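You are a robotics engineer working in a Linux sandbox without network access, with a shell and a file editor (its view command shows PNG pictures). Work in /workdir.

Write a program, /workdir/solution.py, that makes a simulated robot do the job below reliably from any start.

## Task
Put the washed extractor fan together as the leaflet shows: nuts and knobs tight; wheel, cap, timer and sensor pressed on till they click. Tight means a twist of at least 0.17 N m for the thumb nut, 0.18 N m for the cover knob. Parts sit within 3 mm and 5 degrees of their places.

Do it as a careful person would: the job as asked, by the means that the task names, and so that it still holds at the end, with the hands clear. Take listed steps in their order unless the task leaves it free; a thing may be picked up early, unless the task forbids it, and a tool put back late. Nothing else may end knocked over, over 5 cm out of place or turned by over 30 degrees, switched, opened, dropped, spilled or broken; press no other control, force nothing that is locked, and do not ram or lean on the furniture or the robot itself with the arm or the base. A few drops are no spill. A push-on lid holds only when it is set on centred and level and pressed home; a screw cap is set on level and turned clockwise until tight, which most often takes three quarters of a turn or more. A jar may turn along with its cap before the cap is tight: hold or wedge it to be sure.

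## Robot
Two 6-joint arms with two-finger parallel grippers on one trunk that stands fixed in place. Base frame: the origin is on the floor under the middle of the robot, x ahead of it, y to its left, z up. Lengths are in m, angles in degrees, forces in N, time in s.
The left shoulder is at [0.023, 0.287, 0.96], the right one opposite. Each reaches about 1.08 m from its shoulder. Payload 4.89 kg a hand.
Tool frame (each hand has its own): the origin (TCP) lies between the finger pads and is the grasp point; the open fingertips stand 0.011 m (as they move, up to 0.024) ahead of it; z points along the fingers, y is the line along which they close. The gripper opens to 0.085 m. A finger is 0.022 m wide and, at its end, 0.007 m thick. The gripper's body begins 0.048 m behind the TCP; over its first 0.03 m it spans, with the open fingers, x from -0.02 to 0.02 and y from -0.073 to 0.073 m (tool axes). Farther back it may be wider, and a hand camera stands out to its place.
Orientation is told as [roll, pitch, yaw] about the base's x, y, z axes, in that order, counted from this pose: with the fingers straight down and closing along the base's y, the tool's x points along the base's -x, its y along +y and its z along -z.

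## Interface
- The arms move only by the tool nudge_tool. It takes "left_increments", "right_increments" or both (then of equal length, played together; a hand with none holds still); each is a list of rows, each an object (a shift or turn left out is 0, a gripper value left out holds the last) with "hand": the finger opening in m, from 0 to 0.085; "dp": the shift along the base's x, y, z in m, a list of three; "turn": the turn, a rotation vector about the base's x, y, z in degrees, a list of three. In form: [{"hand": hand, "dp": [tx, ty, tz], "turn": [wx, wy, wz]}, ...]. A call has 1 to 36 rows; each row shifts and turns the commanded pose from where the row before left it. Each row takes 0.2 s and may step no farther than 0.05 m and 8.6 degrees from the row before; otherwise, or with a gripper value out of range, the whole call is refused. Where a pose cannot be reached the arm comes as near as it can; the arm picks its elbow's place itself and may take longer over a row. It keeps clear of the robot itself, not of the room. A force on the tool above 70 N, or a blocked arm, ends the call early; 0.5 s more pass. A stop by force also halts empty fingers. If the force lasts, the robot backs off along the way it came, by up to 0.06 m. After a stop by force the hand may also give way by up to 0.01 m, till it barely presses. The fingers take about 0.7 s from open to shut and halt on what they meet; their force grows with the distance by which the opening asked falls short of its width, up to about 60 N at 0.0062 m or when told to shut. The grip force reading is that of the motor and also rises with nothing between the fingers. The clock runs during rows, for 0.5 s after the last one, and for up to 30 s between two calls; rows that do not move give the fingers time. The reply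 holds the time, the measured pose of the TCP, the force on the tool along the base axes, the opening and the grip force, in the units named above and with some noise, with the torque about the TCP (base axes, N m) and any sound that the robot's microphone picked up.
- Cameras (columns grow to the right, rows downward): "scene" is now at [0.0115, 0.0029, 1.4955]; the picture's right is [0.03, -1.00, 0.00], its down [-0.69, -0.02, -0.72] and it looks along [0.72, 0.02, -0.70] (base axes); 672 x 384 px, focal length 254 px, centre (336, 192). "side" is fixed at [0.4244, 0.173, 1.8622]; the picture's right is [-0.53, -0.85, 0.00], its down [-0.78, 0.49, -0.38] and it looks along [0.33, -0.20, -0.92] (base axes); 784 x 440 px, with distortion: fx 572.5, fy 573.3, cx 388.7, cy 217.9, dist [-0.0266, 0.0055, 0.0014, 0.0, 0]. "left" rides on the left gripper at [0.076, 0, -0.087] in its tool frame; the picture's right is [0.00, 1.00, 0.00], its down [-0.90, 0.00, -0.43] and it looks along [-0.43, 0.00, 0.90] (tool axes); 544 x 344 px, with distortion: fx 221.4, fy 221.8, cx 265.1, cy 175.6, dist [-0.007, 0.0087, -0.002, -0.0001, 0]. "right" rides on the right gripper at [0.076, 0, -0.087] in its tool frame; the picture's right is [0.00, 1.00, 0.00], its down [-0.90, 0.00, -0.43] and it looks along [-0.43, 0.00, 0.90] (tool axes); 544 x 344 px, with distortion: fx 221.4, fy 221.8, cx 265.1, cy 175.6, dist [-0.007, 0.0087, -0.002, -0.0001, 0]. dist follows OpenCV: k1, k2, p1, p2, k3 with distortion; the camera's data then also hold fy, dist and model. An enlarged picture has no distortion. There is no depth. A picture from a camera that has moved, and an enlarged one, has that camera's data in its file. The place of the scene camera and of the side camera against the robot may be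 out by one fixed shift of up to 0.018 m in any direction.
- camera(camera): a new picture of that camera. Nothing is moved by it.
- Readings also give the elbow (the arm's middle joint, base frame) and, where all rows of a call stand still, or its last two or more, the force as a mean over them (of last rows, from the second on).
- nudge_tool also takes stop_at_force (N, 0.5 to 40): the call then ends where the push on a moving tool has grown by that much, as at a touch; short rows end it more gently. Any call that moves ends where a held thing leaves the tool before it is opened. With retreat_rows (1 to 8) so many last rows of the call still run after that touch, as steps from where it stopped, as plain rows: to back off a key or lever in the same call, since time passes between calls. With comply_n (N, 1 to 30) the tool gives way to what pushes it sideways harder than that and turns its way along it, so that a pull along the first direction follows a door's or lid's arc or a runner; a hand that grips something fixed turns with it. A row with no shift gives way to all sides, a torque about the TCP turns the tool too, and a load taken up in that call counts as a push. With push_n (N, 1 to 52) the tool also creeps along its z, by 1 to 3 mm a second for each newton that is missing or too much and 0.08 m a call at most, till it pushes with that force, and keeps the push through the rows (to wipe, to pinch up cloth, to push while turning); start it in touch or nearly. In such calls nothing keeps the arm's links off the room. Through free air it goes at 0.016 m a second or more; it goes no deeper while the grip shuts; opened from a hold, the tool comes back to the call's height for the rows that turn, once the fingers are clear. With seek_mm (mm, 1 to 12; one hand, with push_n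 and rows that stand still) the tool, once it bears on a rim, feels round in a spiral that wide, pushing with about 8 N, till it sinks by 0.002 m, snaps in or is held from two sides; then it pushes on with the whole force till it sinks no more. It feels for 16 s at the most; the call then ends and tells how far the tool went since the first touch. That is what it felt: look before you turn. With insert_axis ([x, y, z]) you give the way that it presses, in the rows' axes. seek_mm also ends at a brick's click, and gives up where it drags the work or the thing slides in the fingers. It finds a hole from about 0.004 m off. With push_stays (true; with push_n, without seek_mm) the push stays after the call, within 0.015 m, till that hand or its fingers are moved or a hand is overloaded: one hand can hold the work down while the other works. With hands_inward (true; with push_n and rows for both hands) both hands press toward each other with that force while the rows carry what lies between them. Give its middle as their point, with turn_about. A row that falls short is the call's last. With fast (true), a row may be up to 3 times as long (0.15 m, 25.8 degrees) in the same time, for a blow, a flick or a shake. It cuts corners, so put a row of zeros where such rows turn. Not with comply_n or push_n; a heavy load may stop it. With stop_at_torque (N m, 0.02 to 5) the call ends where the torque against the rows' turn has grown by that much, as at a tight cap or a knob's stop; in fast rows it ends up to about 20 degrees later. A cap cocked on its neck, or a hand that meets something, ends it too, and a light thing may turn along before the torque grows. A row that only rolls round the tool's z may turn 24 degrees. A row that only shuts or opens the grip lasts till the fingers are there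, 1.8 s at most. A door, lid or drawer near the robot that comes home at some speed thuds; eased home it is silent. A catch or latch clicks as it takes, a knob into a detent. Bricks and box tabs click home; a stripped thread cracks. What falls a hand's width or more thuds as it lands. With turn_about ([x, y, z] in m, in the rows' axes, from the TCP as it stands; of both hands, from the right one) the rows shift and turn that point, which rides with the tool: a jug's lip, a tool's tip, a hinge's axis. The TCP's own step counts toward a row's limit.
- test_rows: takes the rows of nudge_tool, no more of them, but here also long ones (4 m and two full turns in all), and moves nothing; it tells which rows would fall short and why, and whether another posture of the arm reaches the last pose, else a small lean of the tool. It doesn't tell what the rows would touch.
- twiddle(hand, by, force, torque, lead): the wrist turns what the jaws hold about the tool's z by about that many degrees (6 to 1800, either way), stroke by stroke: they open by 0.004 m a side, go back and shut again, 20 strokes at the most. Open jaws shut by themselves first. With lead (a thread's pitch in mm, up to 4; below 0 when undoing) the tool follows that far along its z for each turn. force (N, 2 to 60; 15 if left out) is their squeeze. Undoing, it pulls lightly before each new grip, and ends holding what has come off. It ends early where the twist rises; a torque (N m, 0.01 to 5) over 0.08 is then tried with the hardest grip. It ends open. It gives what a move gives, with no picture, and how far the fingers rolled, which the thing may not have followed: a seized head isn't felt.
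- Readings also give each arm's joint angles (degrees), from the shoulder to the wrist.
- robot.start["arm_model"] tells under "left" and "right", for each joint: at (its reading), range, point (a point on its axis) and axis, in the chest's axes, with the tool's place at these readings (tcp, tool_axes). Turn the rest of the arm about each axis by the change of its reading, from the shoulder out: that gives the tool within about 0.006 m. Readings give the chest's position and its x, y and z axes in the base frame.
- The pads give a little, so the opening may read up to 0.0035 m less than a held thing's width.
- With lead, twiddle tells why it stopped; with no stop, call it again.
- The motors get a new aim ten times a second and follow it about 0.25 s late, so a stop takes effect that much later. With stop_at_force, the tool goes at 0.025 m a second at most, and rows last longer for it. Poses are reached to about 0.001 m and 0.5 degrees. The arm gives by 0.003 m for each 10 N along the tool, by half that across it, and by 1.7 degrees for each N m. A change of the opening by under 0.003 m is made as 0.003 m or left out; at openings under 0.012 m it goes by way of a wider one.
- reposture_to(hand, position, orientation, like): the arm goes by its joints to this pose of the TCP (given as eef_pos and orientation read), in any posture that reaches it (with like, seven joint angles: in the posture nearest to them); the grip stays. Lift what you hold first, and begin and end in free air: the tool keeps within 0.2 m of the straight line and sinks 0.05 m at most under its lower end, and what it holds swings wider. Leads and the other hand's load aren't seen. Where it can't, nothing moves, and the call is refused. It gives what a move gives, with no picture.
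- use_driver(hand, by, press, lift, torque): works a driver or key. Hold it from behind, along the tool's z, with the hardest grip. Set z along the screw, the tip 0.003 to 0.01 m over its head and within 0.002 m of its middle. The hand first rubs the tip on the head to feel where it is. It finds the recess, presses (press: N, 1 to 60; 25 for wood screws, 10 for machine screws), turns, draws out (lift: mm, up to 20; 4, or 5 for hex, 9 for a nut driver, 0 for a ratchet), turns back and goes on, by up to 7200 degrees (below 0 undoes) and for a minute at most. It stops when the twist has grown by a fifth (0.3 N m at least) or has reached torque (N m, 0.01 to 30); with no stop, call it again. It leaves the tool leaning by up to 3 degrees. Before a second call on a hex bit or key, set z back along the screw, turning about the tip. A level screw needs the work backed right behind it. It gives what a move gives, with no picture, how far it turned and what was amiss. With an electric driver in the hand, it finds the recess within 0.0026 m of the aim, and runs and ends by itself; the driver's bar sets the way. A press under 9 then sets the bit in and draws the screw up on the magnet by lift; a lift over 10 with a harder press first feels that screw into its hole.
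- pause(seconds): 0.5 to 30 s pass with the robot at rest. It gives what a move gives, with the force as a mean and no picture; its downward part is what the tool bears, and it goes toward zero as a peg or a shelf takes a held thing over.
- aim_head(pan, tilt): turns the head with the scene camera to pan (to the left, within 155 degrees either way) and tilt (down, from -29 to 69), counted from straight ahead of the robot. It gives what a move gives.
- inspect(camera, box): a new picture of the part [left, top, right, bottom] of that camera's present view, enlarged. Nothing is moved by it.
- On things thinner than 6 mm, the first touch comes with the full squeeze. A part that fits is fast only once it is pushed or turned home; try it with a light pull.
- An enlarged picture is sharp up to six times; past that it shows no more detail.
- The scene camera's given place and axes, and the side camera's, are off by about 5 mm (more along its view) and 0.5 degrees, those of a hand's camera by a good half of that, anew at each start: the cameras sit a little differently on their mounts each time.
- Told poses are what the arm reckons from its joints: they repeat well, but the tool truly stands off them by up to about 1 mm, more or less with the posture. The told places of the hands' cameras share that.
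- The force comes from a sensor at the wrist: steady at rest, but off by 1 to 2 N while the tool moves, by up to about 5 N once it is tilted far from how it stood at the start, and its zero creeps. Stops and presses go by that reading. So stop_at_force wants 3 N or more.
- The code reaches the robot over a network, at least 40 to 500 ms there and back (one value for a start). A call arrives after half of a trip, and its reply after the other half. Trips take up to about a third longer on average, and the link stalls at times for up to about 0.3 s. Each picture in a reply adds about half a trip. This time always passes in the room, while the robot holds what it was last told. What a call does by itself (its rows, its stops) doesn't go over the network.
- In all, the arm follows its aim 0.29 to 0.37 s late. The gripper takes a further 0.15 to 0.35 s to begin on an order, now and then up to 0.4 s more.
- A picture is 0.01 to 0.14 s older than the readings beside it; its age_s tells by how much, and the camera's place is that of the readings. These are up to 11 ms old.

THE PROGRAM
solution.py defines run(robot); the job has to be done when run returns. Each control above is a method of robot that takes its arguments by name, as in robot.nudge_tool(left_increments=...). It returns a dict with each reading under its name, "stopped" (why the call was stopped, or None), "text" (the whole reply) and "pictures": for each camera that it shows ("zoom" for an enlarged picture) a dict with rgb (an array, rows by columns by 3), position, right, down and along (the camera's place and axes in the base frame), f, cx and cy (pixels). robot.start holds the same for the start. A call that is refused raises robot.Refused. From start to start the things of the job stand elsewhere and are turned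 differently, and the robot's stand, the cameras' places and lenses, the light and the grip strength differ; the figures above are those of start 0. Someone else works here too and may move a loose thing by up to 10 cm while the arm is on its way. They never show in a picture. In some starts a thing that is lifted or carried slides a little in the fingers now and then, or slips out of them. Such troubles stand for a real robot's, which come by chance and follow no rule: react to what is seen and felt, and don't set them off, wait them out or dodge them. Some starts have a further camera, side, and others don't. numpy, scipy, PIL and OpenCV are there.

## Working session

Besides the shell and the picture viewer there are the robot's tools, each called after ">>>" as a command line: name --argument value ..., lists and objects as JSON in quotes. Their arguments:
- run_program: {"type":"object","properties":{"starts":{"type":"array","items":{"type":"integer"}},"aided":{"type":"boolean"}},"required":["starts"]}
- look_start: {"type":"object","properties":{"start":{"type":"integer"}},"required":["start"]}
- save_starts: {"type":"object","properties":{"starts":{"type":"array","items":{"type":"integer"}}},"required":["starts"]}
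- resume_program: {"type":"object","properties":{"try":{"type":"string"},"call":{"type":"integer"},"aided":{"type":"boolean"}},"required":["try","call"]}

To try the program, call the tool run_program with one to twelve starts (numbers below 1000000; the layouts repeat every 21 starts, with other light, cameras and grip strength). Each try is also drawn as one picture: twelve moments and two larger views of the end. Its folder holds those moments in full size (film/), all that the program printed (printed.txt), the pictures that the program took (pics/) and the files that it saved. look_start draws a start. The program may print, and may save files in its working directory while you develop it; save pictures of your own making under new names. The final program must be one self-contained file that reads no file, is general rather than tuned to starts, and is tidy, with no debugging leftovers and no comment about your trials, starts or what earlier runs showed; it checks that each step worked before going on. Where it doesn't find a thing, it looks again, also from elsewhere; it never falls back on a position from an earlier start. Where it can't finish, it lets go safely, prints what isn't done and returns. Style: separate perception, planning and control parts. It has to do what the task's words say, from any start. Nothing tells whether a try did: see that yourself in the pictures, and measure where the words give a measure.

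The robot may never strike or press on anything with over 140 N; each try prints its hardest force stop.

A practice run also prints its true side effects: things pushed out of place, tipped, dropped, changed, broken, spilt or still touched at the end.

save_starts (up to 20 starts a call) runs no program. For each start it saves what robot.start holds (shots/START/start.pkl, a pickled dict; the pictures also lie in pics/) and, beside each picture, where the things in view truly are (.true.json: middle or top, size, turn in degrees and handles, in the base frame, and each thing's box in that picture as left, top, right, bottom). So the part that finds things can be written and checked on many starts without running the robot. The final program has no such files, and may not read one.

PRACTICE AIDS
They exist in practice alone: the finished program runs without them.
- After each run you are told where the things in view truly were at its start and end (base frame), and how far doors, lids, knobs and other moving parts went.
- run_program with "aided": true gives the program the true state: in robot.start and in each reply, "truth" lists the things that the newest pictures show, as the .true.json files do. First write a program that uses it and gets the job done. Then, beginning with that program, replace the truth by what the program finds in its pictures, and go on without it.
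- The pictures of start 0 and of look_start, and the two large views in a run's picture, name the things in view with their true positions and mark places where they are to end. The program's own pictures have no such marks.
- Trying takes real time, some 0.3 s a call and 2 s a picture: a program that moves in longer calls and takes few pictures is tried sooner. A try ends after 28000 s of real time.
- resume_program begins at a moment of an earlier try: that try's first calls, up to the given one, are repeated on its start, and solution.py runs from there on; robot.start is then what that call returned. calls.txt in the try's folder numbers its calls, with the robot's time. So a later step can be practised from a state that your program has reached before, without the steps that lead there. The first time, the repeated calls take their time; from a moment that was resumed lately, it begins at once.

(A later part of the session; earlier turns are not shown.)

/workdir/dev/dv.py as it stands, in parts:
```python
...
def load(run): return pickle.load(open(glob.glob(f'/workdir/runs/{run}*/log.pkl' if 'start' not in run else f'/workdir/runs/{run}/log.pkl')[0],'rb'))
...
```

View /tmp/inner.png

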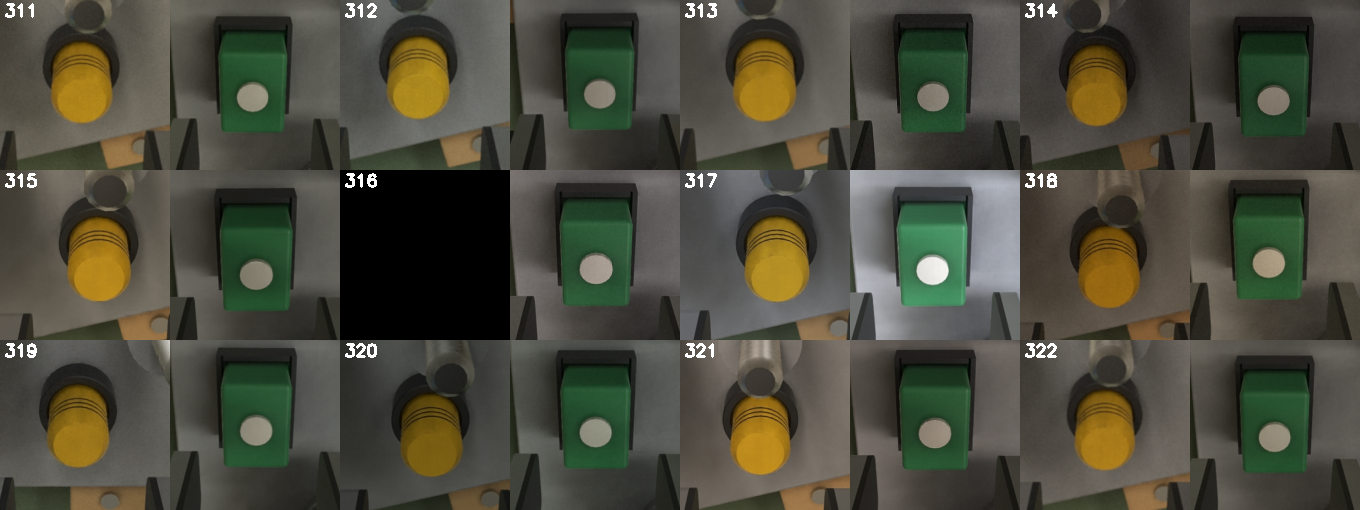

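```bash
cd /workdir/dev && cat > near.py <<'EOF'
import json,glob,sys,numpy as np,cv2
def shots(run,P,r,maxz=.25):
    out=[]
    for f in sorted(glob.glob(f'/workdir/runs/{run}/pics/*_zoom.json'),key=lambda f:int(f.split('/')[-1].split('_')[0])):
        j=json.load(open(f)); v=np.array(P)-j['position']; z=v@j['along']
        px=np.array([j['cx']+j['f']*(v@j['right'])/z, j['cy']+j['f']*(v@j['down'])/z])
        if 0<z<maxz and abs(px[0]-272)<200 and abs(px[1]-172)<130 and j['f']>400:
            im=cv2.resize(cv2.getRectSubPix(cv2.imread(f[:-5]+'.png'),(int(2*j['f']*r/z),)*2,tuple(map(float,px))),(170,170))
            cv2.putText(im,f.split('/')[-1].split('_')[0],(4,16),0,0.55,(255,255,255),2); out.append(im)
    return out
def sheet(tiles,n=8):
    tiles=list(tiles)
    while len(tiles)%n: tiles.append(np.zeros((170,170,3),np.uint8))
    return np.vstack([np.hstack(tiles[i:i+n]) for i in range(0,len(tiles),n)])
if __name__=='__main__':
    a=shots('039_start316',(.867,.128,.785),.028)[-8:]
    b=shots('039_start316',(.815,.065,.853),.035)[-24:]
    cv2.imwrite('/tmp/v.png',np.vstack([sheet(a),sheet(b)]))
EOF
python near.py
```

```text
(no output)
```

View /tmp/v.png

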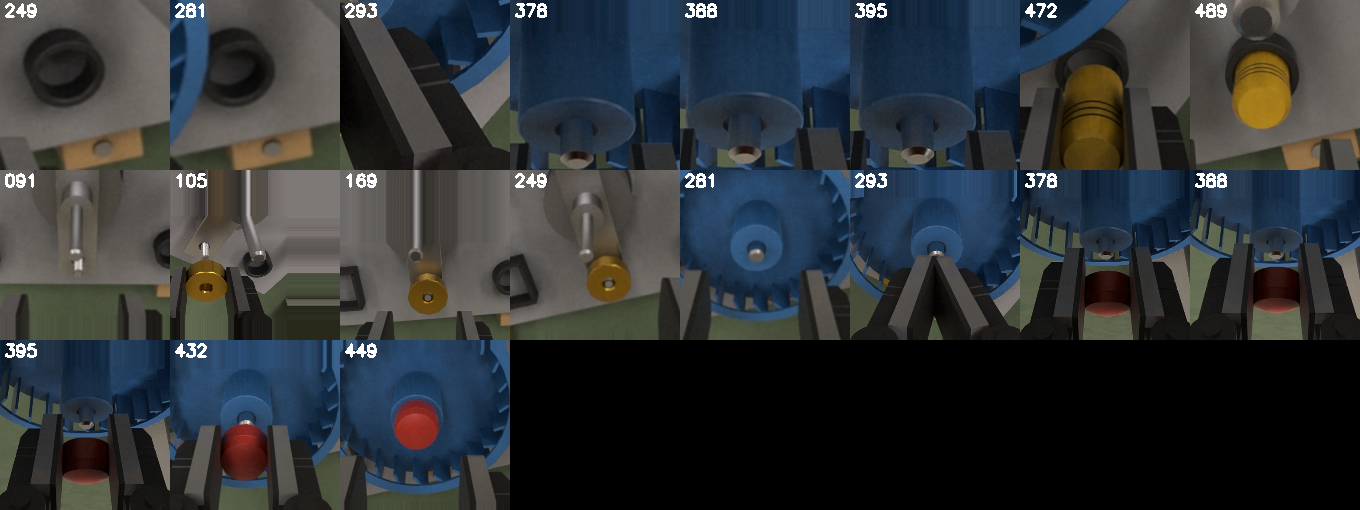

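```bash
cd /workdir/dev && cat > moved.py <<'EOF'
import json,glob,numpy as np,cv2
from near import sheet
def seq(run,P,r):
    out=[]
    for f in sorted(glob.glob(f'/workdir/runs/{run}/pics/*.json'),key=lambda f:int(f.split('/')[-1].split('_')[0])):
        if 'zoom' in f or 'true' in f: continue
        j=json.load(open(f)); v=np.array(P)-j['position']; z=v@j['along']
        px=np.array([j['cx']+j['f']*(v@j['right'])/z, j['cy']+j['f']*(v@j['down'])/z])
        if 0<z<.5 and abs(px[0]-272)<230 and abs(px[1]-172)<150:
            im=cv2.resize(cv2.getRectSubPix(cv2.imread(f[:-5]+'.png'),(int(2*j['f']*r/z),)*2,tuple(map(float,px))),(170,170))
            cv2.drawMarker(im,(85,85),(0,255,255),cv2.MARKER_CROSS,10)
            cv2.putText(im,f.split('/')[-1].split('_')[0],(4,16),0,0.55,(255,255,255),2); out.append(im)
    return out
a=seq('039_start315',(.809,-.313,.746),.12)[:16]; b=seq('039_start321',(.791,.294,.84),.2)[-8:]
cv2.imwrite('/tmp/v.png',np.vstack([sheet(a),sheet(b)]))
EOF
python moved.py; sed -n 1,32p /workdir/solution.py; grep -n "#" /workdir/solution.py | grep -v "# =====" | cut -c1-150; grep -n -i -E "truth|aided|pickle|open\(|trace|debug|start [0-9]" /workdir/solution.py
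```

```text
"""Puts the extractor fan together as its leaflet shows.

The parts of the program, in their order:
  geometry and models  what the fan's parts and the gripper look like
  perception           finding and measuring them in the pictures of the hand cameras
  planning             reach, clearance, grasps and paths
  control              moving the arms, and the skills built on that
  the job              the leaflet's steps, each one checked
"""

import math
import re
from collections import namedtuple
from dataclasses import dataclass, field
from functools import cached_property, lru_cache, partial
from itertools import product

import cv2
import numpy as np
from scipy.spatial import ConvexHull, QhullError
from scipy.spatial.transform import Rotation


class Setback(Exception):
    """A step did not go as planned."""


# a step also counts as failed where a fit or a plan breaks down on degenerate numbers
FAILURES = (Setback, ArithmeticError, LookupError, ValueError, QhullError, cv2.error)


# ======================================================================================
28:# a step also counts as failed where a fit or a plan breaks down on degenerate numbers
33:# Geometry: poses are 4 x 4 matrices, lengths are in m, angles in degrees
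120:# Shapes: wire models for finding things, with the solids that hide the wires
292:# Models of the fan's parts (mm, from the middle of each one's underside) and of the gripper
399:# The kinds of things on the table
556:# Perception: pictures, and fitting shapes to the edges in them
730:# Perception: finding things by their paint and outline
733:# log(red / green) and log(blue / green), counted from the table's green
913:# Perception: what is known of the things on the table
920:# how a thing may have shifted (mm) and turned in the fingers, in the tool's axes
1216:# Planning: where an arm reaches
1287:# Planning: room for the hand
1389:# Planning: grasps, transfers and flights
1721:# Control: one arm
1818:# Control: moving and looking among the things
1823:# x, y (toward the arm's own side), yaw and pitch of the tool
1951:# Control: skills
2194:# The job
```

View /tmp/v.png

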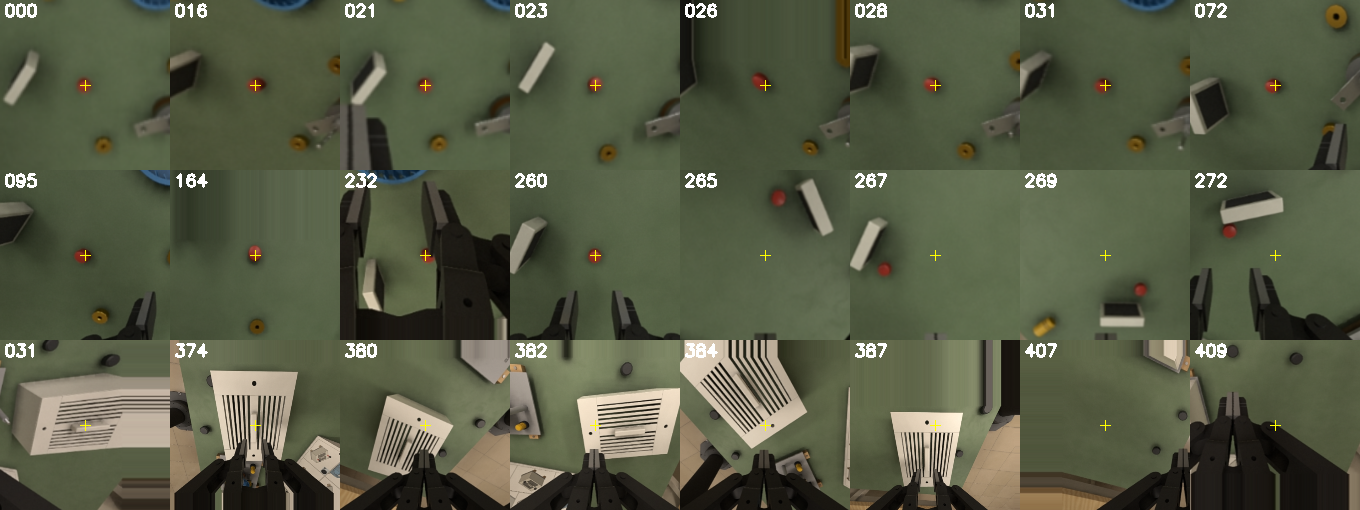

